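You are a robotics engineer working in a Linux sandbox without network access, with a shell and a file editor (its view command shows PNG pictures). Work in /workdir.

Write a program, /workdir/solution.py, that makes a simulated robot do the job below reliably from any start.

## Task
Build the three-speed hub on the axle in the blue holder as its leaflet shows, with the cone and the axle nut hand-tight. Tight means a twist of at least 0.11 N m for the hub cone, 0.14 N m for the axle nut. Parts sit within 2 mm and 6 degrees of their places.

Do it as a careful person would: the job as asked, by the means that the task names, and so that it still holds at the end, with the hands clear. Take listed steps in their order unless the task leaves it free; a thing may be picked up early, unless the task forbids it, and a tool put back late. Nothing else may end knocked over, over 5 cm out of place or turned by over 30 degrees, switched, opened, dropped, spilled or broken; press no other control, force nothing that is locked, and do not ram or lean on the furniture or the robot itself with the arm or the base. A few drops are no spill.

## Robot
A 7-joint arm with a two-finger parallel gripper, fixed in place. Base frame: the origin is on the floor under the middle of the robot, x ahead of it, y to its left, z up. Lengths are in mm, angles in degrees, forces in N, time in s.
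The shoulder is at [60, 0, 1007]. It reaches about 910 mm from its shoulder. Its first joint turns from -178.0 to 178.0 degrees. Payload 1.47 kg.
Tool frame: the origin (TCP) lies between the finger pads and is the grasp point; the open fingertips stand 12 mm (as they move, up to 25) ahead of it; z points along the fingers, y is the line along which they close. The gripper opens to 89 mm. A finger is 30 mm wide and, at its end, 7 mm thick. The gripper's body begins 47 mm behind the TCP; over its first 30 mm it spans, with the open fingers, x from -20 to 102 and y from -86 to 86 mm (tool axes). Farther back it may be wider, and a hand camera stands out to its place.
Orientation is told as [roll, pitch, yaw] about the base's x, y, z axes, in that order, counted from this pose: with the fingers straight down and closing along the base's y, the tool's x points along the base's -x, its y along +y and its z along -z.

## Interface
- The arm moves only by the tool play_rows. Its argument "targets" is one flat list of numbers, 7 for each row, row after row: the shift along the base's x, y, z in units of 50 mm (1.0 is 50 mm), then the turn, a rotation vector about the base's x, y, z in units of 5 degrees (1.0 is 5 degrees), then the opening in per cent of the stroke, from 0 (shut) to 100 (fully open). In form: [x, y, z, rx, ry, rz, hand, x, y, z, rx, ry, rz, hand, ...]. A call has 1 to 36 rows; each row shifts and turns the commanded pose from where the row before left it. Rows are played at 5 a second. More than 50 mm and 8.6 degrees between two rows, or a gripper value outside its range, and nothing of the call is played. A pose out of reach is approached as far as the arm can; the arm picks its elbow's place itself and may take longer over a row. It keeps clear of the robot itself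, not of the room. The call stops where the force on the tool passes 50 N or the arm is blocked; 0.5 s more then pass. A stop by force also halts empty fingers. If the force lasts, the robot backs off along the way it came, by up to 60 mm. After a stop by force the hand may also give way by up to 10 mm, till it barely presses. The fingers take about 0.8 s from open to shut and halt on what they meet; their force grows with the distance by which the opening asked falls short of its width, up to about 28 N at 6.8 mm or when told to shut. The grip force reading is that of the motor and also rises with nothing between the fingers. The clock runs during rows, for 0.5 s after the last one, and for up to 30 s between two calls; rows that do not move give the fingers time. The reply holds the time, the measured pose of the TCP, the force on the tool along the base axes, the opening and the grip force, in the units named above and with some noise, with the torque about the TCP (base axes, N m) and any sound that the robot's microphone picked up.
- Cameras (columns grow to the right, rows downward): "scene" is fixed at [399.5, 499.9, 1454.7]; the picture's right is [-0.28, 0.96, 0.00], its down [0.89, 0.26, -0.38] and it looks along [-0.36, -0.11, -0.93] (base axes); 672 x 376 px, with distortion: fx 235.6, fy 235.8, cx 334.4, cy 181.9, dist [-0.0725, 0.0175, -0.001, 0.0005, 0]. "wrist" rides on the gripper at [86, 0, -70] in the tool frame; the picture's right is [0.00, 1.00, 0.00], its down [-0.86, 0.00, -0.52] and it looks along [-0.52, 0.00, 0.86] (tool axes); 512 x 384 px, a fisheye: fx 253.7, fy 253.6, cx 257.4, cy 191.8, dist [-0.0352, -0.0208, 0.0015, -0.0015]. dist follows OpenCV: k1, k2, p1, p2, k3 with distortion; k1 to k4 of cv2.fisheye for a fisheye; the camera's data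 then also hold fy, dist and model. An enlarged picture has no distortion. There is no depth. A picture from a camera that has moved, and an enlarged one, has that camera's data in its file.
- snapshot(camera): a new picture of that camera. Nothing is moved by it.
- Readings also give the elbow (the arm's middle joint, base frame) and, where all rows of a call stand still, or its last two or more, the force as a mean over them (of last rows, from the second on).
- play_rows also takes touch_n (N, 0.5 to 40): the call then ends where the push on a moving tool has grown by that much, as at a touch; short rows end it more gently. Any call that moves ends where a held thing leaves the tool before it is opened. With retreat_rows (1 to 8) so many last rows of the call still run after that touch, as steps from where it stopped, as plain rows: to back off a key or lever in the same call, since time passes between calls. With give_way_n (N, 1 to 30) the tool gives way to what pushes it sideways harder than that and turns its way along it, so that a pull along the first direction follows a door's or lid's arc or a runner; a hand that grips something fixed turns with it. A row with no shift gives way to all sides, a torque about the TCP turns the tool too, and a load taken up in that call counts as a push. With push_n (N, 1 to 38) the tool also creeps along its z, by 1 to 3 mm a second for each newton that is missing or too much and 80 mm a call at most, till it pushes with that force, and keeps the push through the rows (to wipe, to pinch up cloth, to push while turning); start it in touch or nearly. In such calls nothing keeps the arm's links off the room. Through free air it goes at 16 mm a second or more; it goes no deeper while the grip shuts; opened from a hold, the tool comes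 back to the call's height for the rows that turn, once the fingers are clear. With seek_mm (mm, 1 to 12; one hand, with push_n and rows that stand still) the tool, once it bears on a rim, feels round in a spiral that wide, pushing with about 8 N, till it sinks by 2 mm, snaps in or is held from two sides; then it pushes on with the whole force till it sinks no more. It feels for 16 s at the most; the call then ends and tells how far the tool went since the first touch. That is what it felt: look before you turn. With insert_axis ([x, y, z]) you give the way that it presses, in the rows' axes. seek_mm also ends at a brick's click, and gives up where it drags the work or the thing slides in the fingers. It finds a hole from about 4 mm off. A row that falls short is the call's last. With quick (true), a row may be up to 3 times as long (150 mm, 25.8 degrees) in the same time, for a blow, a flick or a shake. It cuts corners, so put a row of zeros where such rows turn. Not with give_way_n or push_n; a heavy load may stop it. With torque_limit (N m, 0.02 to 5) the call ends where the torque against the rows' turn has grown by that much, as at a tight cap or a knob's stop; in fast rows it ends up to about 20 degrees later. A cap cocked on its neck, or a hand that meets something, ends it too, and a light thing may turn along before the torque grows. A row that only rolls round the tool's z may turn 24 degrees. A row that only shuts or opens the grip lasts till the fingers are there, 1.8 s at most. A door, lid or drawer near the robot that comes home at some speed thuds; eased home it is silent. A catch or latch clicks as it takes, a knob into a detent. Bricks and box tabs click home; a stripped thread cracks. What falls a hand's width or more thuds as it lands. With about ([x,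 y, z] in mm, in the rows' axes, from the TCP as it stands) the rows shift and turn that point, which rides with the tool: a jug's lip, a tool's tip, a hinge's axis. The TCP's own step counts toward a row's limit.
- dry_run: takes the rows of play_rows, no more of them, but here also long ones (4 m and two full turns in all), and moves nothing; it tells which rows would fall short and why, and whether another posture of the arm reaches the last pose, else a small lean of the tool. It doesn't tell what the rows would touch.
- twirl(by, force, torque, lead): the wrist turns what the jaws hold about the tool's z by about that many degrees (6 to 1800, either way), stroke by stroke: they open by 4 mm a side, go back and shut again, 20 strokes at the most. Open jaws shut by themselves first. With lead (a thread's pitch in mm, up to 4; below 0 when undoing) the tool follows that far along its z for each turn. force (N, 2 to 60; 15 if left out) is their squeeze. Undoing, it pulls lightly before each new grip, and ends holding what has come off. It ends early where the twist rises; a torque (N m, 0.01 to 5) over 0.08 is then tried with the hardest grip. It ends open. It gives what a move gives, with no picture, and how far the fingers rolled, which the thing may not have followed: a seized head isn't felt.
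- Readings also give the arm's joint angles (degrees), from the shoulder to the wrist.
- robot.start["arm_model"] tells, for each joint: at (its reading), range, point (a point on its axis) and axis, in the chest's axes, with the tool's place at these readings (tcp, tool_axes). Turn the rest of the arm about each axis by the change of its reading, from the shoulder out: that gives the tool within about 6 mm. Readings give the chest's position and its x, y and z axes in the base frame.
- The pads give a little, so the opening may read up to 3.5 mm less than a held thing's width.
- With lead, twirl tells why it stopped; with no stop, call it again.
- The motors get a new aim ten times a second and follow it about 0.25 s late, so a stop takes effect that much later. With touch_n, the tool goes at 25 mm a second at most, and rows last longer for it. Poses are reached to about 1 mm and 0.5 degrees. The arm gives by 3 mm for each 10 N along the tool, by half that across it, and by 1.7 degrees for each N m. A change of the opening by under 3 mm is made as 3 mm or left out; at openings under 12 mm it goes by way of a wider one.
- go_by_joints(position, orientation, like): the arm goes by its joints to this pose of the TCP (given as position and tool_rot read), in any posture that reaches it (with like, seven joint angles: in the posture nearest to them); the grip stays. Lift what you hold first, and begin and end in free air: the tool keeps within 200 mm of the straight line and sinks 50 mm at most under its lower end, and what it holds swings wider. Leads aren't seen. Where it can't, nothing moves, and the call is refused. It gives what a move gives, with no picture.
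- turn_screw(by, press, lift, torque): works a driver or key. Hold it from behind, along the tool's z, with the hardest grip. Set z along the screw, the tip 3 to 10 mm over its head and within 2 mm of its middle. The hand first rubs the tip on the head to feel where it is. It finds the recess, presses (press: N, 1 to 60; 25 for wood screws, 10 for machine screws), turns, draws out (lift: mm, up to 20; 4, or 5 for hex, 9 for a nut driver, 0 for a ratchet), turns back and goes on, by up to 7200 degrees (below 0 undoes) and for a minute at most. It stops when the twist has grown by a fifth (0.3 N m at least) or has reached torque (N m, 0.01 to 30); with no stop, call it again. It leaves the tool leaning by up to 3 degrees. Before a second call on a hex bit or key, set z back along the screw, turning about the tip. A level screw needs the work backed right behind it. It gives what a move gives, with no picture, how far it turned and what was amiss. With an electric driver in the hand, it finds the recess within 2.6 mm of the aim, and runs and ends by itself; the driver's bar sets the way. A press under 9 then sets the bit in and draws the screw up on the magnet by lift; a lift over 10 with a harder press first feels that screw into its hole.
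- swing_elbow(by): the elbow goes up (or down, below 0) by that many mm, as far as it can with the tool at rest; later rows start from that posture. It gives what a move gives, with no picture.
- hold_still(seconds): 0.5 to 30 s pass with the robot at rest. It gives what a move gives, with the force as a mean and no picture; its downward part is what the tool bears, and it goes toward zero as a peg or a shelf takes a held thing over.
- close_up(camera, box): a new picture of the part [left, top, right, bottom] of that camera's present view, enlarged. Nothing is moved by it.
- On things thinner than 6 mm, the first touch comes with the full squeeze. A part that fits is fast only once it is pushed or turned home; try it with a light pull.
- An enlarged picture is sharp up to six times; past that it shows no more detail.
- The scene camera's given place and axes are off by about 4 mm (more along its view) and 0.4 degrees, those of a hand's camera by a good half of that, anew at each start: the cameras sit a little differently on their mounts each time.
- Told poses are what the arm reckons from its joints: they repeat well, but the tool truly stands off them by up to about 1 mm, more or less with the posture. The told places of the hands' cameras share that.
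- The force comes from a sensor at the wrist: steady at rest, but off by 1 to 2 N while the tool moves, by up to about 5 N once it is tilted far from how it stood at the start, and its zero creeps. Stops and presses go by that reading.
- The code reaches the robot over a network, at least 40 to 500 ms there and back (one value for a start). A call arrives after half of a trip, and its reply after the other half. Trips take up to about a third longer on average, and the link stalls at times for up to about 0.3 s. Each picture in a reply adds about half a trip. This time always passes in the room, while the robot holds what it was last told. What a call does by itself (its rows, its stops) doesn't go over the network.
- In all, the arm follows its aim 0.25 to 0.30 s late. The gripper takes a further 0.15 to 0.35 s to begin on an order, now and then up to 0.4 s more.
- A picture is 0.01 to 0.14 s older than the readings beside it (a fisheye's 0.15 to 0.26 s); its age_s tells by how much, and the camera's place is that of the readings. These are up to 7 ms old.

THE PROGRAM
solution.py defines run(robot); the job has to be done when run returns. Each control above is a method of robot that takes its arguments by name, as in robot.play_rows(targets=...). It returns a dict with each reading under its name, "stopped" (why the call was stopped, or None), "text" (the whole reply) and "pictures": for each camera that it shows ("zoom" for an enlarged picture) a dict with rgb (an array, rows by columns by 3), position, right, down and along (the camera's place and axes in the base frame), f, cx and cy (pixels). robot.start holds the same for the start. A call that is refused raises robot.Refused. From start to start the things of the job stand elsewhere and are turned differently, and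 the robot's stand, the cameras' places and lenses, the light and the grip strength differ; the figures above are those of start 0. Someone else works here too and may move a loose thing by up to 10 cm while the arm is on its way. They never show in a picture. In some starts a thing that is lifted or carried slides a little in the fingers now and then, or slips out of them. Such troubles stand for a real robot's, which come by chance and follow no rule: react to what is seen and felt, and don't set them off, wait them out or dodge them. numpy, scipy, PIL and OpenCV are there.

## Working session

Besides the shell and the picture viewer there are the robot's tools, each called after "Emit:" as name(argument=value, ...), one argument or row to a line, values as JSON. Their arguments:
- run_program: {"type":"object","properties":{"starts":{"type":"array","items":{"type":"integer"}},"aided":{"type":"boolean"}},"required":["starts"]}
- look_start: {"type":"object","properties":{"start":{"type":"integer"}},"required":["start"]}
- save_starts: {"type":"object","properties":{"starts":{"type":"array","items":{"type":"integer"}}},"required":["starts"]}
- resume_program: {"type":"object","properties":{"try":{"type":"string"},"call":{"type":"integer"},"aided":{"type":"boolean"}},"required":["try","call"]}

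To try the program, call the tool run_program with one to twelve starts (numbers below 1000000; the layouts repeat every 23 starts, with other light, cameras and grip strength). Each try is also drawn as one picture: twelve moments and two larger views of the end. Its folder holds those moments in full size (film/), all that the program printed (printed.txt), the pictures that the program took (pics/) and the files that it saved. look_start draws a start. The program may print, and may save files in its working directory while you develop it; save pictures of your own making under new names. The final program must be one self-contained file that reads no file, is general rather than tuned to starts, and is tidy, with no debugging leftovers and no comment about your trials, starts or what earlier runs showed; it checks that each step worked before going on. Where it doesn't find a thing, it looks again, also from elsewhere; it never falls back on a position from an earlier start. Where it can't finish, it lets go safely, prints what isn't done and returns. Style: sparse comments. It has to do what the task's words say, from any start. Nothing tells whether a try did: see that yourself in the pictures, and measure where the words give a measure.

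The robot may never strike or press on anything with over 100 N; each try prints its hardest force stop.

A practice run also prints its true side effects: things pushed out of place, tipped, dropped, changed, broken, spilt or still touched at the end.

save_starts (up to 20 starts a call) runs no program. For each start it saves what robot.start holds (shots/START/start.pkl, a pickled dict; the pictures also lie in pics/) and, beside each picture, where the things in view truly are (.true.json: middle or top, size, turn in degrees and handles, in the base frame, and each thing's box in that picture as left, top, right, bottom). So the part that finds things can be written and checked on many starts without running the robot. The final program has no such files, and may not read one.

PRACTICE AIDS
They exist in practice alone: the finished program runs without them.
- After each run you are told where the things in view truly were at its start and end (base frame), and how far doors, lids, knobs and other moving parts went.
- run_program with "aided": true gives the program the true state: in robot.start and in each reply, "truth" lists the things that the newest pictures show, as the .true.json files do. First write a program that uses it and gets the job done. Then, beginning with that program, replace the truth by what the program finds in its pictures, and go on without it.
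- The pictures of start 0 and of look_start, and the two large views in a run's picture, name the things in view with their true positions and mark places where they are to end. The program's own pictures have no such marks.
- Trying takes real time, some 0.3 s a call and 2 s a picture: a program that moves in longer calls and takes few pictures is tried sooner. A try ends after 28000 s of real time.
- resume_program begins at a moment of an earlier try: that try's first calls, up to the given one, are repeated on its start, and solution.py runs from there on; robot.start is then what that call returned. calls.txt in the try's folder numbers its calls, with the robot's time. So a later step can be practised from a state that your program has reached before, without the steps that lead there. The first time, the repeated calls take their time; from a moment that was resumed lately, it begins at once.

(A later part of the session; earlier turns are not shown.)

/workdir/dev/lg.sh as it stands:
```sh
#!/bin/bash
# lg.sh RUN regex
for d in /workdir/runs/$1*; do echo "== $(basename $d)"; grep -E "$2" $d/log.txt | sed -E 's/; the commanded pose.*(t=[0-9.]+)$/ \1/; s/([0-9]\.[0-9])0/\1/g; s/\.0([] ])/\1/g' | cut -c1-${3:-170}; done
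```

Emit:
run_program(
  starts=[24,25,28,38,40,41,42,43,44,45],
)

```text
start 24: the program ran to its end; ended at 1389 s after 668 calls; force stops 0; side effects: none; picture: runs/036_start24/film.png
truly, at the start (base frame, mm): small ball cage middle [78.0, 549.0, 761.0], turned -39.0 degrees; sprocket driver middle [231.0, 378.0, 753.0], turned 40.0 degrees; large ball cage middle [51.0, 646.0, 743.0], turned 80.0 degrees; ball ring middle [235.0, 559.0, 747.0], turned -147.0 degrees; sliding clutch middle [284.0, 655.0, 744.0], turned -100.0 degrees; planet carrier middle [254.0, 762.0, 751.0], turned -47.0 degrees; gear ring middle [371.0, 269.0, 746.0], turned -155.0 degrees; carrier cover middle [454.0, 366.0, 745.0], turned 34.0 degrees; thrust washer middle [149.0, 491.0, 760.0], turned -39.0 degrees; hub shell middle [596.0, 339.0, 774.0], turned 119.0 degrees; small ball cage middle [114.0, 520.0, 761.0], turned -39.0 degrees; lock washer middle [185.0, 462.0, 760.0], turned -39.0 degrees; hub cone middle [277.0, 432.0, 747.0], turned 125.0 degrees; axle nut middle [468.0, 212.0, 744.0], turned -163.0 degrees; long peg board middle [132.0, 506.0, 751.0], turned -39.0 degrees; pedal dust cap middle [-25.0, 704.0, 756.0], turned -45.0 degrees
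truly, at the end (base frame, mm): sprocket driver middle [357.0, 478.0, 795.0], turned 30.0 degrees; hub shell middle [357.0, 477.0, 835.0], turned 145.0 degrees; small ball cage middle [357.0, 477.0, 862.0], turned -84.0 degrees; lock washer middle [357.0, 477.0, 878.0], turned 81.0 degrees; hub cone middle [357.0, 477.0, 869.0], turned 109.0 degrees; axle nut middle [357.0, 477.0, 883.0], turned 177.0 degrees; hub leaflet middle [548.0, 651.0, 873.0], turned -44.0 degrees; long peg board middle [132.0, 506.0, 751.0], turned -39.0 degrees
planet carrier: the part slipped from the fingers
planet gear: the part does not go on
The hub cone stands a twist of 0.19 N m.
The axle nut stands a twist of 0.28 N m.
The hub is built; the cone and the axle nut are tight.

start 25: the program ran to its end; ended at 1151 s after 572 calls; force stops 0; side effects: none; picture: runs/036_start25/film.png
truly, at the start (base frame, mm): small ball cage middle [452.0, 82.0, 761.0], turned -53.0 degrees; sprocket driver middle [536.0, 136.0, 753.0], turned -114.0 degrees; large ball cage middle [346.0, 198.0, 743.0], turned 92.0 degrees; ball ring middle [688.0, 164.0, 747.0], turned 110.0 degrees; clutch sleeve middle [661.0, 311.0, 745.0], turned 132.0 degrees; sliding clutch middle [608.0, 76.0, 744.0], turned -109.0 degrees; planet carrier middle [597.0, 230.0, 751.0], turned -129.0 degrees; sun gear middle [460.0, 214.0, 744.0], turned 169.0 degrees; gear ring middle [779.0, -51.0, 746.0], turned 2.0 degrees; carrier cover middle [720.0, -108.0, 745.0], turned 40.0 degrees; thrust washer middle [508.0, 9.0, 760.0], turned -53.0 degrees; hub shell middle [848.0, -160.0, 774.0], turned -118.0 degrees; small ball cage middle [480.0, 45.0, 761.0], turned -53.0 degrees; lock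 washer middle [536.0, -28.0, 760.0], turned -53.0 degrees; hub cone middle [839.0, 91.0, 747.0], turned 16.0 degrees; axle nut middle [739.0, -211.0, 744.0], turned 95.0 degrees
truly, at the end (base frame, mm): sprocket driver middle [711.0, 53.0, 795.0], turned -126.0 degrees; hub shell middle [711.0, 52.0, 835.0], turned -102.0 degrees; small ball cage middle [711.0, 53.0, 862.0], turned -35.0 degrees; lock washer middle [711.0, 54.0, 878.0], turned -83.0 degrees; hub cone middle [711.0, 53.0, 869.0], turned 33.0 degrees; axle nut middle [711.0, 53.0, 883.0], turned 62.0 degrees; hub leaflet middle [915.0, 212.0, 873.0], turned -45.0 degrees; long peg board middle [494.0, 27.0, 751.0], turned -53.0 degrees
planet carrier: the part is not where it was
The hub cone stands a twist of 0.24 N m.
The axle nut stands a twist of 0.22 N m.
The hub is built; the cone and the axle nut are tight.

start 28: the program ran to its end; ended at 1224 s after 527 calls; force stops 0; side effects: none; picture: runs/036_start28/film.png
truly, at the start (base frame, mm): small ball cage middle [419.0, 460.0, 761.0], turned -84.0 degrees; sprocket driver middle [537.0, 410.0, 753.0], turned 12.0 degrees; large ball cage middle [468.0, 58.0, 743.0], turned -73.0 degrees; ball ring middle [665.0, 100.0, 747.0], turned 16.0 degrees; sliding clutch middle [608.0, 275.0, 744.0], turned 41.0 degrees; planet carrier middle [770.0, 484.0, 751.0], turned 178.0 degrees; planet gear middle [397.0, 1.0, 744.0], turned 118.0 degrees; gear ring middle [559.0, -71.0, 746.0], turned 71.0 degrees; carrier cover middle [393.0, 116.0, 745.0], turned -51.0 degrees; hub shell middle [669.0, -46.0, 774.0], turned -70.0 degrees; hub cone middle [484.0, 139.0, 747.0], turned 109.0 degrees; axle nut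 middle [525.0, 94.0, 744.0], turned -155.0 degrees
truly, at the end (base frame, mm): sprocket driver middle [590.0, 185.0, 795.0], turned -7.0 degrees; ball ring middle [590.0, 185.0, 799.0], turned 36.0 degrees; hub shell middle [590.0, 185.0, 835.0], turned -47.0 degrees; small ball cage middle [590.0, 185.0, 862.0], turned -124.0 degrees; lock washer middle [591.0, 185.0, 878.0], turned -161.0 degrees; hub cone middle [590.0, 185.0, 869.0], turned 140.0 degrees; axle nut middle [590.0, 185.0, 883.0], turned -169.0 degrees; hub leaflet middle [834.0, 167.0, 873.0], turned -91.0 degrees; long peg board middle [426.0, 392.0, 751.0], turned -84.0 degrees
The hub cone stands a twist of 0.20 N m.
The axle nut stands a twist of 0.28 N m.
The hub is built; the cone and the axle nut are tight.

start 38: the program ran to its end; ended at 1174 s after 552 calls; force stops 0; side effects: none; picture: runs/036_start38/film.png
truly, at the start (base frame, mm): small ball cage middle [302.0, 338.0, 761.0], turned -43.0 degrees; sprocket driver middle [417.0, 394.0, 753.0], turned 136.0 degrees; large ball cage middle [506.0, 458.0, 743.0], turned 146.0 degrees; ball ring middle [372.0, 540.0, 747.0], turned -45.0 degrees; clutch sleeve middle [203.0, 371.0, 745.0], turned -81.0 degrees; sliding clutch middle [533.0, 387.0, 744.0], turned -2.0 degrees; planet carrier middle [525.0, 134.0, 751.0], turned -134.0 degrees; sun gear middle [302.0, 451.0, 744.0], turned 86.0 degrees; planet gear middle [590.0, 352.0, 744.0], turned -171.0 degrees; planet gear middle [758.0, 83.0, 744.0], turned 0.0 degrees; gear ring middle [657.0, 304.0, 746.0], turned -65.0 degrees; carrier cover middle [723.0, 30.0, 745.0], turned -134.0 degrees; thrust washer middle [369.0, 275.0, 760.0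], turned -43.0 degrees; hub shell middle [723.0, 226.0, 774.0], turned -133.0 degrees; small ball cage middle [335.0, 307.0, 761.0], turned -43.0 degrees; lock washer middle [403.0, 244.0, 760.0], turned -43.0 degrees
truly, at the end (base frame, mm): sprocket driver middle [569.0, 265.0, 795.0], turned 115.0 degrees; ball ring middle [569.0, 265.0, 799.0], turned -68.0 degrees; hub shell middle [570.0, 265.0, 835.0], turned -125.0 degrees; small ball cage middle [570.0, 265.0, 862.0], turned -114.0 degrees; lock washer middle [569.0, 265.0, 878.0], turned -61.0 degrees; hub cone middle [569.0, 265.0, 869.0], turned 34.0 degrees; axle nut middle [569.0, 265.0, 883.0], turned 22.0 degrees; hub leaflet middle [738.0, 453.0, 873.0], turned -45.0 degrees; long peg board middle [352.0, 291.0, 751.0], turned -43.0 degrees
planet carrier: the part is not where it was
sun gear: the part slipped from the fingers
The hub cone stands a twist of 0.18 N m.
The axle nut stands a twist of 0.29 N m.
The hub is built; the cone and the axle nut are tight.

start 40: the program ran to its end; ended at 1112 s after 540 calls; force stops 0; side effects: none; picture: runs/036_start40/film.png
truly, at the start (base frame, mm): small ball cage middle [520.0, -353.0, 761.0], turned 178.0 degrees; sprocket driver middle [681.0, -461.0, 753.0], turned 23.0 degrees; large ball cage middle [347.0, -427.0, 743.0], turned -33.0 degrees; ball ring middle [497.0, -621.0, 747.0], turned 131.0 degrees; clutch sleeve middle [286.0, -470.0, 745.0], turned -17.0 degrees; sliding clutch middle [295.0, -625.0, 744.0], turned -49.0 degrees; planet carrier middle [634.0, -629.0, 751.0], turned -51.0 degrees; sun gear middle [440.0, -457.0, 744.0], turned 7.0 degrees; planet gear middle [238.0, -576.0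, 744.0], turned 8.0 degrees; planet gear middle [431.0, -603.0, 744.0], turned -9.0 degrees; planet gear middle [194.0, -363.0, 744.0], turned 51.0 degrees; gear ring middle [223.0, -485.0, 746.0], turned -35.0 degrees; carrier cover middle [178.0, -617.0, 745.0], turned 79.0 degrees; thrust washer middle [428.0, -349.0, 760.0], turned 178.0 degrees; hub shell middle [97.0, -422.0, 774.0], turned 72.0 degrees; small ball cage middle [474.0, -351.0, 761.0], turned 178.0 degrees
truly, at the end (base frame, mm): sprocket driver middle [335.0, -540.0, 795.0], turned -8.0 degrees; hub shell middle [335.0, -540.0, 835.0], turned 94.0 degrees; small ball cage middle [335.0, -540.0, 862.0], turned 154.0 degrees; lock washer middle [335.0, -541.0, 878.0], turned 123.0 degrees; hub cone middle [335.0, -540.0, 869.0], turned -159.0 degrees; axle nut middle [335.0, -540.0, 883.0], turned 178.0 degrees; hub leaflet middle [359.0, -791.0, 873.0], turned -179.0 degrees; long peg board middle [451.0, -350.0, 751.0], turned 178.0 degrees
sprocket driver: the part is not where it was
The hub cone stands a twist of 0.17 N m.
The axle nut stands a twist of 0.23 N m.
The hub is built; the cone and the axle nut are tight.

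start 41: the program ran to its end; ended at 1294 s after 606 calls; force stops 0; side effects: none; picture: runs/036_start41/film.png
truly, at the start (base frame, mm): small ball cage middle [361.0, 166.0, 761.0], turned -48.0 degrees; sprocket driver middle [614.0, 400.0, 753.0], turned -157.0 degrees; large ball cage middle [517.0, 291.0, 743.0], turned -169.0 degrees; ball ring middle [597.0, -14.0, 747.0], turned 118.0 degrees; clutch sleeve middle [614.0, 279.0, 745.0], turned 92.0 degrees; sliding clutch middle [559.0, 208.0, 744.0], turned -178.0 degrees; planet carrier middle [491.0, 158.0, 751.0], turned -9.0 degrees; sun gear middle [544.0, 52.0, 744.0], turned -54.0 degrees; planet gear middle [686.0, 189.0, 744.0], turned -123.0 degrees; planet gear middle [842.0, 22.0, 744.0], turned 108.0 degrees; gear ring middle [629.0, -97.0, 746.0], turned 145.0 degrees; carrier cover middle [780.0, 77.0, 745.0], turned -14.0 degrees; thrust washer middle [423.0, 98.0, 760.0], turned -48.0 degrees; hub shell middle [803.0, -54.0, 774.0], turned 58.0 degrees; small ball cage middle [392.0, 132.0, 761.0], turned -48.0 degrees; lock washer middle [454.0, 64.0, 760.0], turned -48.0 degrees
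truly, at the end (base frame, mm): sprocket driver middle [640.0, 124.0, 795.0], turned 139.0 degrees; hub shell middle [640.0, 124.0, 835.0], turned 74.0 degrees; small ball cage middle [640.0, 124.0, 862.0], turned -28.0 degrees; lock washer middle [640.0, 124.0, 878.0], turned -150.0 degrees; hub cone middle [640.0, 124.0, 869.0], turned -145.0 degrees; axle nut middle [640.0, 124.0, 883.0], turned 17.0 degrees; hub leaflet middle [844.0, 227.0, 873.0], turned -44.0 degrees; long peg board middle [407.0, 115.0, 751.0], turned -48.0 degrees
sprocket driver: the part has shifted in the fingers
sprocket driver: the part has shifted in the fingers
The hub cone stands a twist of 0.21 N m.
The axle nut stands a twist of 0.23 N m.
The hub is built; the cone and the axle nut are tight.

start 42: the program ran to its end; ended at 1215 s after 525 calls; force stops 0; side effects: none; picture: runs/036_start42/film.png
truly, at the start (base frame, mm): small ball cage middle [627.0, 136.0, 761.0], turned -127.0 degrees; sprocket driver middle [775.0, 118.0, 753.0], turned -117.0 degrees; large ball cage middle [758.0, -124.0, 743.0], turned -158.0 degrees; ball ring middle [431.0, -46.0, 747.0], turned -34.0 degrees; clutch sleeve middle [632.0, -283.0, 745.0], turned -90.0 degrees; sliding clutch middle [463.0, -279.0, 744.0], turned 149.0 degrees; planet carrier middle [660.0, -73.0, 751.0], turned -8.0 degrees; planet gear middle [281.0, -266.0, 744.0], turned -117.0 degrees; planet gear middle [543.0, -297.0, 744.0], turned 109.0 degrees; gear ring middle [480.0, -117.0, 746.0], turned 168.0 degrees; carrier cover middle [412.0, -173.0, 745.0], turned 67.0 degrees; thrust washer middle [572.0, 62.0, 760.0], turned -127.0 degrees; hub shell middle [485.0, -393.0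, 774.0], turned -55.0 degrees; small ball cage middle [600.0, 99.0, 761.0], turned -127.0 degrees; hub cone middle [341.0, -214.0, 747.0], turned -67.0 degrees; axle nut middle [360.0, -325.0, 744.0], turned -51.0 degrees
truly, at the end (base frame, mm): sprocket driver middle [584.0, -180.0, 795.0], turned -136.0 degrees; ball ring middle [584.0, -181.0, 799.0], turned -57.0 degrees; hub shell middle [583.0, -180.0, 835.0], turned -31.0 degrees; small ball cage middle [583.0, -181.0, 862.0], turned -166.0 degrees; lock washer middle [584.0, -180.0, 878.0], turned -175.0 degrees; hub cone middle [583.0, -180.0, 869.0], turned -49.0 degrees; axle nut middle [583.0, -180.0, 883.0], turned -95.0 degrees; hub leaflet middle [724.0, -389.0, 873.0], turned -133.0 degrees; long peg board middle [586.0, 81.0, 751.0], turned -127.0 degrees
sprocket driver: the part is not where it was
The hub cone stands a twist of 0.19 N m.
The axle nut stands a twist of 0.27 N m.
The hub is built; the cone and the axle nut are tight.

start 43: the program ran to its end; ended at 1150 s after 547 calls; force stops 0; side effects: none; picture: runs/036_start43/film.png
truly, at the start (base frame, mm): small ball cage middle [414.0, 273.0, 761.0], turned -84.0 degrees; sprocket driver middle [496.0, 369.0, 753.0], turned 118.0 degrees; large ball cage middle [632.0, 16.0, 743.0], turned -144.0 degrees; ball ring middle [519.0, 218.0, 747.0], turned -177.0 degrees; clutch sleeve middle [687.0, 281.0, 745.0], turned -113.0 degrees; sliding clutch middle [611.0, 171.0, 744.0], turned 8.0 degrees; planet carrier middle [465.0, 35.0, 751.0], turned 59.0 degrees; sun gear middle [426.0, -25.0, 744.0], turned 100.0 degrees; planet gear middle [341.0, -139.0, 744.0], turned 125.0 degrees; planet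 gear middle [356.0, 103.0, 744.0], turned -171.0 degrees; gear ring middle [428.0, -189.0, 746.0], turned 117.0 degrees; carrier cover middle [475.0, -72.0, 745.0], turned 88.0 degrees; thrust washer middle [424.0, 181.0, 760.0], turned -84.0 degrees; hub shell middle [574.0, -83.0, 774.0], turned 112.0 degrees; small ball cage middle [419.0, 227.0, 761.0], turned -84.0 degrees; lock washer middle [429.0, 135.0, 760.0], turned -84.0 degrees
truly, at the end (base frame, mm): sprocket driver middle [540.0, 35.0, 795.0], turned 87.0 degrees; ball ring middle [540.0, 35.0, 799.0], turned 152.0 degrees; hub shell middle [540.0, 34.0, 835.0], turned 125.0 degrees; small ball cage middle [540.0, 35.0, 862.0], turned -142.0 degrees; lock washer middle [540.0, 35.0, 878.0], turned -101.0 degrees; hub cone middle [540.0, 35.0, 869.0], turned -140.0 degrees; axle nut middle [540.0, 35.0, 883.0], turned -55.0 degrees; hub leaflet middle [789.0, 35.0, 873.0], turned -90.0 degrees; long peg board middle [422.0, 204.0, 751.0], turned -84.0 degrees
clutch sleeve: the part is not where it was
The hub cone stands a twist of 0.18 N m.
The axle nut stands a twist of 0.26 N m.
The hub is built; the cone and the axle nut are tight.

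start 44: the program ran to its end; ended at 1181 s after 616 calls; force stops 0; side effects: none; picture: runs/036_start44/film.png
truly, at the start (base frame, mm): small ball cage middle [590.0, 94.0, 761.0], turned -117.0 degrees; sprocket driver middle [479.0, -124.0, 753.0], turned -135.0 degrees; large ball cage middle [773.0, -103.0, 743.0], turned 68.0 degrees; ball ring middle [643.0, -81.0, 747.0], turned 105.0 degrees; sliding clutch middle [744.0, 68.0, 744.0], turned -12.0 degrees; planet carrier middle [797.0, -13.0, 751.0], turned 18.0 degrees; planet gear middle [408.0, -167.0, 744.0], turned 174.0 degrees; planet gear middle [441.0, -210.0, 744.0], turned 2.0 degrees; planet gear middle [380.0, -200.0, 744.0], turned -105.0 degrees; gear ring middle [340.0, -137.0, 746.0], turned 52.0 degrees; carrier cover middle [571.0, -306.0, 745.0], turned 126.0 degrees; thrust washer middle [548.0, 12.0, 760.0], turned -117.0 degrees; hub shell middle [472.0, -390.0, 774.0], turned -54.0 degrees; small ball cage middle [569.0, 53.0, 761.0], turned -117.0 degrees; lock washer middle [528.0, -29.0, 760.0], turned -117.0 degrees; hub cone middle [433.0, -37.0, 747.0], turned 94.0 degrees
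truly, at the end (base frame, mm): sprocket driver middle [583.0, -181.0, 795.0], turned -149.0 degrees; hub shell middle [583.0, -181.0, 835.0], turned -30.0 degrees; small ball cage middle [583.0, -181.0, 862.0], turned -166.0 degrees; lock washer middle [583.0, -180.0, 878.0], turned -171.0 degrees; hub cone middle [583.0, -180.0, 869.0], turned 81.0 degrees; axle nut middle [583.0, -180.0, 883.0], turned 107.0 degrees; hub leaflet middle [757.0, -362.0, 873.0], turned -134.0 degrees; long peg board middle [559.0, 32.0, 751.0], turned -117.0 degrees
large ball cage: the part has shifted in the fingers
large ball cage: the part slipped from the fingers
clutch sleeve: the part slipped from the fingers
carrier cover: the part has shifted in the fingers
hub shell: the part slipped from the fingers
The hub cone stands a twist of 0.20 N m.
axle nut: the part has shifted in the fingers
The axle nut stands a twist of 0.21 N m.
The hub is built; the cone and the axle nut are tight.

start 45: the program ran to its end; ended at 1331 s after 580 calls; force stops 0; side effects: none; picture: runs/036_start45/film.png
truly, at the start (base frame, mm): small ball cage middle [392.0, 215.0, 761.0], turned -42.0 degrees; sprocket driver middle [279.0, 259.0, 753.0], turned -122.0 degrees; large ball cage middle [638.0, 224.0, 743.0], turned -13.0 degrees; ball ring middle [567.0, 301.0, 747.0], turned 103.0 degrees; clutch sleeve middle [552.0, 412.0, 745.0], turned 112.0 degrees; sliding clutch middle [447.0, 27.0, 744.0], turned 136.0 degrees; planet carrier middle [415.0, 337.0, 751.0], turned 150.0 degrees; sun gear middle [570.0, 71.0, 744.0], turned 86.0 degrees; planet gear middle [707.0, 195.0, 744.0], turned -44.0 degrees; planet gear middle [816.0, 108.0, 744.0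], turned -94.0 degrees; gear ring middle [674.0, -149.0, 746.0], turned -55.0 degrees; carrier cover middle [576.0, 6.0, 745.0], turned -52.0 degrees; thrust washer middle [460.0, 152.0, 760.0], turned -42.0 degrees; hub shell middle [680.0, -1.0, 774.0], turned -137.0 degrees; small ball cage middle [426.0, 183.0, 761.0], turned -42.0 degrees; lock washer middle [494.0, 121.0, 760.0], turned -42.0 degrees
truly, at the end (base frame, mm): small ball cage middle [640.0, 123.0, 862.0], turned -26.0 degrees; sprocket driver middle [640.0, 124.0, 795.0], turned -159.0 degrees; ball ring middle [640.0, 124.0, 799.0], turned 75.0 degrees; hub shell middle [639.0, 124.0, 835.0], turned -125.0 degrees; lock washer middle [640.0, 124.0, 878.0], turned -89.0 degrees; hub cone middle [640.0, 124.0, 869.0], turned -72.0 degrees; axle nut middle [640.0, 124.0, 883.0], turned -171.0 degrees; hub leaflet middle [829.0, 284.0, 873.0], turned -44.0 degrees; long peg board middle [443.0, 168.0, 751.0], turned -42.0 degrees
gear ring: the part has shifted in the fingers
The hub cone stands a twist of 0.17 N m.
The axle nut stands a twist of 0.22 N m.
The hub is built; the cone and the axle nut are tight.
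```

```bash
cd /workdir/dev; ./lg.sh 036 'SETBACK|fed F|fly failed|examine|coax' 125 | head -70
```

```text
== 036_start24
SETBACK the part slipped from the fingers [-112.89 44.91 58.2] 37.7 stopped in row 8: the held thing left the tool t=360.5
examine [229.4 589.45 744.3] [230.06 588.64 740.3 109.91 0 0]
fed False [-13.69 -9.08 110.19] [-0.92 -0.52] 16.99 [-0.3 0.2 1.1] t 541.3
fed False [-13.52 -10.7 110.06] [-0.77 -2.17] 16.86 [-0.4 0.4 0.6] t 570.9
fed False [-13.86 -8.47 110.63] [-1.83 -0.39] 17.44 [-0.3 0.2 0.3] t 601.2
fed False [-14.46 -9.09 110.66] [-1.16 0.11] 17.46 [-0.3 0.5 0.4] t 630.2
SETBACK the part does not go on [-13.99 -8.69 189.4] 13.5 None t=633.5
== 036_start25
SETBACK the part is not where it was [-114.51 178.25 62.33] 73.9 None t=316.7
examine [607.43 175.1 744.5] [608.06 174.43 740.5 23.13 0 0]
== 036_start28
== 036_start38
SETBACK the part is not where it was [-44.68 -130.72 61.62] 74 None t=349.4
examine [569.22 158.86 744.6] [568.7 159.15 740.6 16.59 0 0]
SETBACK the part slipped from the fingers [-150.92 70.91 42.8] 2.7 stopped in row 6: the held thing left the tool t=409.0
examine [357.8 397.66 745.1] [357.62 396.94 740.6 11.98 0 0]
== 036_start40
SETBACK the part is not where it was [345.41 79.43 80.67] 53.5 None t=115.7
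examine [673.55 -386.97 743.3] [673.3 -385.07 740.3 3.11 0 0]
== 036_start41
SETBACK the part has shifted in the fingers [-86.72 -18.97 201.23] 30.1 None t=139.2
SETBACK the part has shifted in the fingers [-86.38 -18.58 202.35] 30.1 None t=166.3
== 036_start42
SETBACK the part is not where it was [189.15 297.49 79.83] 53.6 None t=133.9
examine [761.99 60.17 743.3] [762.09 58.37 740.3 7.58 0 0]
== 036_start43
SETBACK the part is not where it was [147.97 245.08 65.72] 38.9 None t=272.0
examine [740.38 278.16 746.6] [740.17 277.96 741.1 0 0 0]
== 036_start44
SETBACK the part has shifted in the fingers [-37.14 64.78 192.12] 43.5 None t=156.9
SETBACK the part slipped from the fingers [-79.58 70.21 56.5] 32.5 stopped in row 8: the held thing left the tool t=159.3
examine [527.03 -116.5 741.88] [526.44 -117.01 739.9 0 0 0]
SETBACK the part slipped from the fingers [49.52 118.71 45.7] 3.6 stopped in row 6: the held thing left the tool t=288.7
examine [684.62 -18.16 745.4] [683.97 -18.25 739.9 0 0 0]
SETBACK the part has shifted in the fingers [-60.28 39.2 191.19] 19.6 None t=589.5
SETBACK the part slipped from the fingers [-109.58 -1.79 100] 23.6 stopped in row 9: the held thing left the tool t=679.1
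examine [467.77 -242.98 794.9] [465.32 -247.51 739.9 0 0 0]
SETBACK the part has shifted in the fingers [-49.59 33.66 190.47] 16.8 None t=950.0
== 036_start45
fed False [-14.22 8.43 109.2] [-0.9 0.24] 16 [0.6 -0.3 0.6] t 538.4
SETBACK the part has shifted in the fingers [-66.5 -33.97 187.29] 50 None t=630.3
```

```bash
cd /workdir; ls; ls dev dev/src; wc -l dev/src/*; cat dev/build.py
```

```text
dev
pics
runs
shots
solution.py
start0
dev:
build.py
cal.py
cam.py
data.py
dims.py
dims2.py
ed.py
kin.py
lg.sh
lib.py
m.py
m2.sh
mm.py
mock.py
mock2.py
mt.py
resume.py
sm.sh
src
t_a.py
t_b.py
t_cal.py
t_coax.py
t_one.py
t_survey.py
t_tw.py
t_tw2.py
t_undo.py
x0.py
x1.py
x10.py
x11.py
x12.py
x13.py
x14.py
x15.py
x16.py
x17.py
x2.py
x3.py
x4.py
x5.py
x6.py
x7.py
x8.py
x9.py

dev/src:
00_head.py
05_log.py
10_shape.py
20_parts.py
30_vision.py
40_arm.py
50_find.py
70_bench.py
80_hand.py
90_build.py
   63 dev/src/00_head.py
   28 dev/src/05_log.py
   96 dev/src/10_shape.py
  124 dev/src/20_parts.py
  210 dev/src/30_vision.py
  211 dev/src/40_arm.py
  224 dev/src/50_find.py
  256 dev/src/70_bench.py
  211 dev/src/80_hand.py
  311 dev/src/90_build.py
 1734 total
import glob,sys
def source(extra=()):
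    return ''.join(open(f).read() for f in sorted(glob.glob('/workdir/dev/src/*.py')))+''.join('\n\n'+open('/workdir/dev/'+f).read() for f in extra)
if __name__=='__main__':
    open('/workdir/solution.py','w').write(source(sys.argv[1:]).rstrip()+'\n')
```

```bash
cd /workdir/dev/src; cat 00_head.py 05_log.py 10_shape.py 20_parts.py
```

```text
"""Builds the three-speed hub on the axle in the blue holder, in the order of its leaflet.

Lengths are in mm and angles in degrees. A part's pose is [x, y, z of its foot, yaw, lean about x, lean about y].
"""
from functools import cached_property

import cv2
import numpy as np
from scipy.ndimage import map_coordinates, maximum_filter1d
from scipy.optimize import least_squares
from scipy.spatial.transform import Rotation

UP = np.array([0.0, 0.0, 1.0])
OVER = np.diag([1.0, -1.0, -1.0])


def vec(*values):
    return np.array(values, float)


def turn(rotvec):
    return Rotation.from_rotvec(rotvec, degrees=True).as_matrix()


def turn_between(start, end):
    return Rotation.from_matrix(end @ start.T).as_rotvec(degrees=True)


def wrap(angle, period=360.0):
    return (angle + period / 2) % period - period / 2


def bearing(v):
    return np.degrees(np.arctan2(v[1], v[0]))


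def heading(angle):
    return vec(np.cos(np.radians(angle)), np.sin(np.radians(angle)), 0)


def apart(a, b):
    return np.hypot(a[0] - b[0], a[1] - b[1])


def axes_of(pose):
    return turn([pose[4], pose[5], 0]) @ turn([0, 0, pose[3]])


def raised(pose, by):
    return pose + vec(0, 0, by, 0, 0, 0)


def lean_of(pose):
    return np.hypot(pose[4], pose[5])


def pose_from(origin, axes):
    hinge = np.cross(UP, axes[:, 2])
    size = np.linalg.norm(hinge)
    lean = (hinge / size if size > 1e-9 else vec(1, 0, 0)) * np.degrees(np.arctan2(size, axes[2, 2]))
    return vec(*origin, bearing(turn(-lean) @ axes[:, 0]), lean[0], lean[1])


_LOG = []


def log(*items):
    if not _LOG:
        _LOG.append(open("log.txt", "w"))
    def show(item):
        if isinstance(item, (np.ndarray, list, tuple)):
            return "[" + " ".join(show(v) for v in item) + "]"
        return f"{item:.2f}" if isinstance(item, (float, np.floating)) else str(item)
    print(*map(show, items), file=_LOG[0], flush=True)


def checkpoint(b):
    import pickle
    plain = lambda p: (p.name, p.pose.tolist(), float(p.score))
    state = {k: v for k, v in b.__dict__.items() if k not in ("arm", "loose", "stack", "held", "fixtures")}
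    state.update(loose=[plain(p) for p in b.loose], stack=[plain(p) for p in b.stack], held=b.held and plain(b.held),
                 fixtures=np.uint16(b.fixtures))
    arm = {k: getattr(b.arm, k) for k in ("mount", "aim", "aim_axes", "opening", "held_width", "camera_places", "camera_facings")}
    pickle.dump((state, arm), open("state_%07.1f.pkl" % b.arm.reply["time"], "wb"))
    return "t=%.1f" % b.arm.reply["time"]


def truly(b, name):
    return [(t["centre"], t["yaw"], t["tilt"]) for t in b.arm.reply.get("truth", []) if t["name"] == name]


# ---- Shapes ----

def circle(radius, at=(0, 0)):
    a = np.linspace(0, 2 * np.pi, 120, endpoint=False)
    return np.c_[np.cos(a), np.sin(a)] * radius + at


def repeated(corners, count):
    return np.vstack([np.array(corners) @ turn([0, 0, 360 * k / count])[:2, :2].T for k in range(count)])


def teeth(count, root, tip, root_width, tip_width):
    return repeated([(root, -root_width / 2), (tip, -tip_width / 2), (tip, tip_width / 2), (root, root_width / 2)],
                    count)


def hexagon(flats, at=(0, 0)):
    return repeated([(flats / 2, flats / 12 ** 0.5)], 6) + at


class Shape:
    """Edge model: rims are (radius or outline, z); tubes (bore, radius, foot, top[, x, y]) give sides and hide.
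    Rims in under show only from below; a shape without them is the same either way up."""

    def __init__(self, rims, tubes, fold=0, spacing=0.8, under=()):
        self.fold = fold
        self.reversible = not under
        self.spacing = spacing
        self.tubes = np.array([(*tube, 0, 0)[:6] for tube in tubes], float)
        points, tangents = [], []
        for outline, z in [*rims, *under]:
            ring = circle(outline) if np.isscalar(outline) else outline
            steps = np.roll(ring, -1, 0) - ring
            lengths = np.linalg.norm(steps, axis=1)
            ends = np.cumsum(lengths)
            count = int(ends[-1] / spacing)
            along = (np.arange(count) + 0.5) * ends[-1] / count
            i = np.searchsorted(ends, along)
            way = steps[i] / lengths[i, None]
            points.append(np.c_[ring[i] + way * (along - ends[i] + lengths[i])[:, None], np.full(count, z)])
            tangents.append(np.c_[way, np.zeros(count)])
        self.points, self.tangents = np.vstack(points), np.vstack(tangents)
        self.under = np.arange(len(self.points)) >= sum(map(len, points[:len(rims)]))
        self.radius = np.hypot(*self.points[:, :2].T).max()
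        self.height = self.points[:, 2].max()

    def hides(self, points, eye):
        """Which of the points the shape hides from the eye, all in its own frame."""
        rays = eye - points
        rays /= np.linalg.norm(rays, axis=1)[:, None]
        rise = np.where(np.abs(rays[:, 2]) < 1e-6, 1e-6, rays[:, 2])
        flat = (rays[:, :2] ** 2).sum(1) + 1e-12
        hidden = np.zeros(len(points), bool)
        for bore, radius, foot, top, x, y in self.tubes:
            off = points[:, :2] - (x, y)
            middle = -(off * rays[:, :2]).sum(1) / flat
            miss = (off ** 2).sum(1) - flat * middle ** 2
            outer = np.sqrt(np.maximum((radius - 0.1) ** 2 - miss, 0) / flat)
            inner = np.sqrt(np.maximum((bore + 0.1) ** 2 - miss, 0) / flat)
            levels = (np.array([[foot + 0.1], [top - 0.1]]) - points[:, 2]) / rise
            first, last = np.maximum(levels.min(0), 0), levels.max(0)
            for enter, leave in ((middle - outer, middle - inner), (middle + inner, middle + outer)):
                hidden |= np.minimum(leave, last) > np.maximum(enter, first) + 0.02
        return hidden

    def middle(self, pose):
        return pose[:3] + axes_of(pose)[:, 2] * self.height / 2

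    def centred(self, middle, axes):
        return pose_from(middle - axes[:, 2] * self.height / 2, axes)

    def upturned(self, pose):
        return self.centred(self.middle(pose), axes_of(pose) @ OVER)

    def edges(self, eye):
        """Points and tangents of the edges that the eye sees."""
        if self.reversible and eye[2] < self.height / 2:
            points, tangents = self.edges(eye @ OVER + self.height * UP)
            return points @ OVER + self.height * UP, tangents @ OVER
        facing = ~self.under | (eye[2] < self.points[:, 2])
        points, tangents = [self.points[facing]], [self.tangents[facing]]
        for _, radius, foot, top, x, y in self.tubes:
            to_eye = eye[:2] - (x, y)
            distance = np.linalg.norm(to_eye)
            heights = np.arange(foot + 0.8, top - 0.6, self.spacing * max(1, abs(eye[2] - top) / distance))
            if distance < radius + 15 or not len(heights):
                continue
            for side in (-1, 1):
                at = vec(x, y, 0) + radius * heading(bearing(to_eye) + side * np.degrees(np.arccos(radius / distance)))
                points.append(at + heights[:, None] * UP)
                tangents.append(np.tile(UP, (len(heights), 1)))
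        points, tangents = np.vstack(points), np.vstack(tangents)
        seen = ~self.hides(points, eye)
        return points[seen], tangents[seen]


AXLE_TOP = 151.0
PINS = [14.85 * heading(120 * k)[:2] for k in range(3)]
SPROCKET = teeth(18, 33.7, 38.3, 8.7, 3.8)
CORNERS = np.array([(1, 1), (-1, 1), (-1, -1), (1, -1)])
CROSS = repeated([(9.1, -2.95), (16.9, -2.95), (16.9, 2.95), (9.1, 2.95), (7.7, 5.8), (5.8, 7.7)], 4)

HOLDER = Shape([(3.35, AXLE_TOP), (4.7, 149), (11, 45.8), (11, 36), (4.6, 119.5), (CORNERS * (33.9, 47.9), 7)]
               + [(hexagon(9.8)[:, ::-1] + at, 11.3) for at in CORNERS * (25, 39)],
               [(0, 4.6, 50, 119.5), (0, 4.7, 119.5, 149), (0, 3.8, 149, 150), (0, 11, 36, 45.8)], fold=2)
PIN_TIPS = Shape([(circle(1, at), 21.75) for at in PINS], [(0, 2.03, 14.5, 20.6, *at) for at in PINS],
                 fold=3, spacing=0.25)
AXLE_TIP = Shape([(3.35, 0), (4.7, -2)], [(0, 4.7, -22, -2), (0, 3.8, -2, -1)], spacing=0.5)

SHAPES = {
    "small ball cage": Shape([(12.45, 3.1), (6.9, 3.1), (12.45, 1.8)], [(6.9, 12.45, 1.8, 3.1)], spacing=0.5),
    "sprocket driver": Shape([(14.9, 26.2), (5, 26.2), (18.85, 13.3), (14.9, 13.3), (SPROCKET, 2.9)],
                             [(5, 14.9, 13.3, 26.2), (0, 18.85, 2.9, 13.3), (0, 36.5, 0.5, 2.9)],
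                             fold=18, under=[(SPROCKET, 0), (13, 0)]),
    "large ball cage": Shape([(22.15, 3.95), (15.45, 3.95), (22.15, 2.05), (15.45, 2.05)], [(15.45, 22.15, 2.05, 3.95)]),
    "ball ring": Shape([(25.35, 15), (15.45, 15), (28.7, 9.6), (28.7, 0)],
                       [(15.45, 25.35, 9.6, 15), (22.6, 28.7, 0, 9.6)],
                       under=[(22.6, 0), (15.45, 9.6)]),
    "clutch sleeve": Shape([(7.45, 10.6), (7.45, 0.3), (5.85, 11), (5.15, 10)],
                           [(5.15, 7.45, 0, 10), (5.85, 7.45, 10, 10.6)], spacing=0.5),
    "sliding clutch": Shape([(CROSS, 0), (CROSS, 7.85), (5.7, 7.85), (5.05, 7.4)],
                            [(5.05, 9.6, 0, 7.4)] + [(0, 2.9, 0, 7.5, *(r * heading(90 * k)[:2]))
                                                     for k in range(4) for r in (10.5, 14)], fold=4),
    "planet carrier": Shape([(24.7, 2.65), (24.7, 0), (21.65, 5.9), (5.1, 5.9)]
                            + [(circle(r, at), z) for at in PINS for r, z in ((1, 21.75), (2.03, 5.9))],
                            [(5.1, 24.7, 0, 2.65), (5.1, 21.65, 2.65, 5.9)] + [(0, 2.03, 5.9, 20.2, *at) for at in PINS],
                            fold=3, spacing=0.6, under=[(5.1, 0)]),
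    "sun gear": Shape([(teeth(16, 6.45, 8, 2, 0.6), z) for z in (0, 9)] + [(5.9, 9), (5.05, 8.25)],
                      [(5.05, 7.7, 0, 8.25)], fold=16, spacing=0.4),
    "planet gear": Shape([(teeth(14, 5.6, 7.2, 2.1, 0.6), 9), (3.05, 9), (2.25, 8.2)], [(2.25, 7.1, 0, 8.2)],
                         fold=14, spacing=0.4),
    "gear ring": Shape([(25.05, 11.6), (25.05, 0.3), (23.25, 11.6)], [(22.3, 25.05, 0, 11.6)]),
    "carrier cover": Shape([(20.35, 3.1), (20.35, 0), (10, 10.3), (5.1, 10.3)] + [(circle(2.45, at), 3.1) for at in PINS],
                           [(5.1, 20.35, 0, 3.1), (5.1, 10, 3.1, 10.3)],
                           fold=3, spacing=0.6, under=[(5.1, 0)] + [(circle(2.45, at), 0) for at in PINS]),
    "thrust washer": Shape([(10.95, 2.3), (5.05, 2.3), (10.95, 0.4)], [(5.05, 10.95, 0.4, 2.3)], spacing=0.5),
    "hub shell": Shape([(17.9, 67.3), (14.4, 67.3), (12.95, 66), (28.5, 57), (36.2, 53.8), (36.2, 52.2), (36.2, 6.3),
                        (36.2, 4.6)],
                       [(12.95, 17.9, 57, 66), (14.4, 17.9, 66, 67.3), (0, 28.5, 53.8, 57), (0, 36.2, 52.2, 53.8),
                        (0, 28.4, 0, 52.2), (0, 36.2, 4.6, 6.3)], spacing=1.2, under=[(28.4, 0), (25.7, 0)]),
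    "hub cone": Shape([(11.35, 14.5), (11.35, 4), (4.95, 14.3)], [(4.95, 11.35, 4, 14.5), (4.95, 6.4, 0, 4)],
                      spacing=0.5, under=[(6.4, 0), (5.1, 0), (6.4, 4)]),
    "lock washer": Shape([(9.95, 1.7), (5, 1.7), (9.95, 0.3)], [(5, 9.95, 0.3, 1.7)], spacing=0.5),
    "axle nut": Shape([(hexagon(16.95), 7.75), (hexagon(16.95), 0), (4.95, 7.75)], [(4.95, 8.45, 0, 7.75)],
                      fold=6, spacing=0.5),
}


# Colour, the ring that it shows (inner, outer, z), least agreement of edges and of colour.
LOOKS = {
    "hub shell": ("steel", (5, 36, 55), 0.42, 0.5),
    "sprocket driver": ("grey", (5, 36, 3), 0.36, 0.4),
    "ball ring": ("steel", (15.5, 28, 12), 0.46, 0.55),
    "planet carrier": ("steel", (5, 24.7, 4), 0.44, 0.55),
    "gear ring": ("black", (22, 25.5, 11), 0.39, 0.3),
    "large ball cage": ("balls", (15.5, 22, 4), 0.33, 0.3),
    "carrier cover": ("steel", (5, 20.3, 3), 0.53, 0.6),
    "sliding clutch": ("black", (5, 13, 7.8), 0.3, 0.45),
    "small ball cage": ("balls", (7, 12.5, 3), 0.26, 0.3),
    "hub cone": ("black", (3, 11.4, 12), 0.5, 0.45),
    "thrust washer": ("red", (5, 11, 2), 0.5, 0.6),
    "lock washer": ("steel", (5, 10, 2), 0.58, 0.6),
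    "axle nut": ("steel", (5, 9, 7.7), 0.47, 0.45),
    "clutch sleeve": ("copper", (5, 7.5, 11), 0.5, 0.3),
    "sun gear": ("black", (4, 8, 7), 0.18, 0.35),
    "planet gear": ("gold", (2.3, 7, 9), 0.15, 0.45),
}

# Width at which it is held; heights over its foot of the fingers' lowest corner and of their edge at the grip.
HOLDS = {
    "small ball cage": (25, -2.5, -0.8),
    "sprocket driver": (30, 14.5, 17),
    "large ball cage": (44.3, 0.2, 0.8),
    "ball ring": (57.5, 1.2, 3),
    "clutch sleeve": (15, 1.2, 3),
    "sliding clutch": (33.8, 0.8, 2),
    "planet carrier": (49.5, 0.2, 0.7),
    "sun gear": (15.5, 1, 2.5),
    "planet gear": (14.3, 2.8, 3.8),
    "gear ring": (50, 1.2, 3),
    "carrier cover": (20, 3.7, 4.8),
    "thrust washer": (22, -3.5, -1.8),
    "hub shell": (36, 58, 59.5),
    "hub cone": (22.7, 5, 6.5),
    "lock washer": (20, -3.5, -1.8),
    "axle nut": (17, 1, 2.2),
}
# Width and height of the rim by which a fallen part is held, where that is not the middle of its usual hold.
RIMS = {"sprocket driver": (76, 1.5), "ball ring": (57.5, 4.8), "planet carrier": (49.5, 1.3),
        "carrier cover": (40.7, 1.5), "hub shell": (72.4, 29), "hub cone": (22.7, 9.2)}
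PEG_TOP = 19.0
ON_PEGS = ("small ball cage", "thrust washer", "lock washer")


class Part:
    def __init__(self, name, pose, score=0.0):
        self.name, self.pose, self.score = name, pose, score
        self.shape = SHAPES[name]

    @property
    def middle(self):
        return self.shape.middle(self.pose)

    @property
    def hull(self):
        """Points all over the part."""
        ends = [np.c_[circle(radius * share, at)[::5], np.full(24, z)]
                for _, radius, foot, top, *at in self.shape.tubes for z in (foot, top) for share in (0.5, 1)]
        return np.vstack(ends + [self.shape.points[::5], np.zeros((1, 3))]) @ axes_of(self.pose).T + self.pose[:3]

    def in_view(self, view, margin):
        return view.shows(self.middle + np.c_[circle(self.shape.radius + margin), np.zeros(120)]).all()


def screen_of(pose, *tubes):
    """A test for the points that these tubes hide from an eye."""
    solid, axes = Shape([(1, 0)], tubes), axes_of(pose)
    return lambda points, eye: solid.hides((points - pose[:3]) @ axes, (eye - pose[:3]) @ axes)
```

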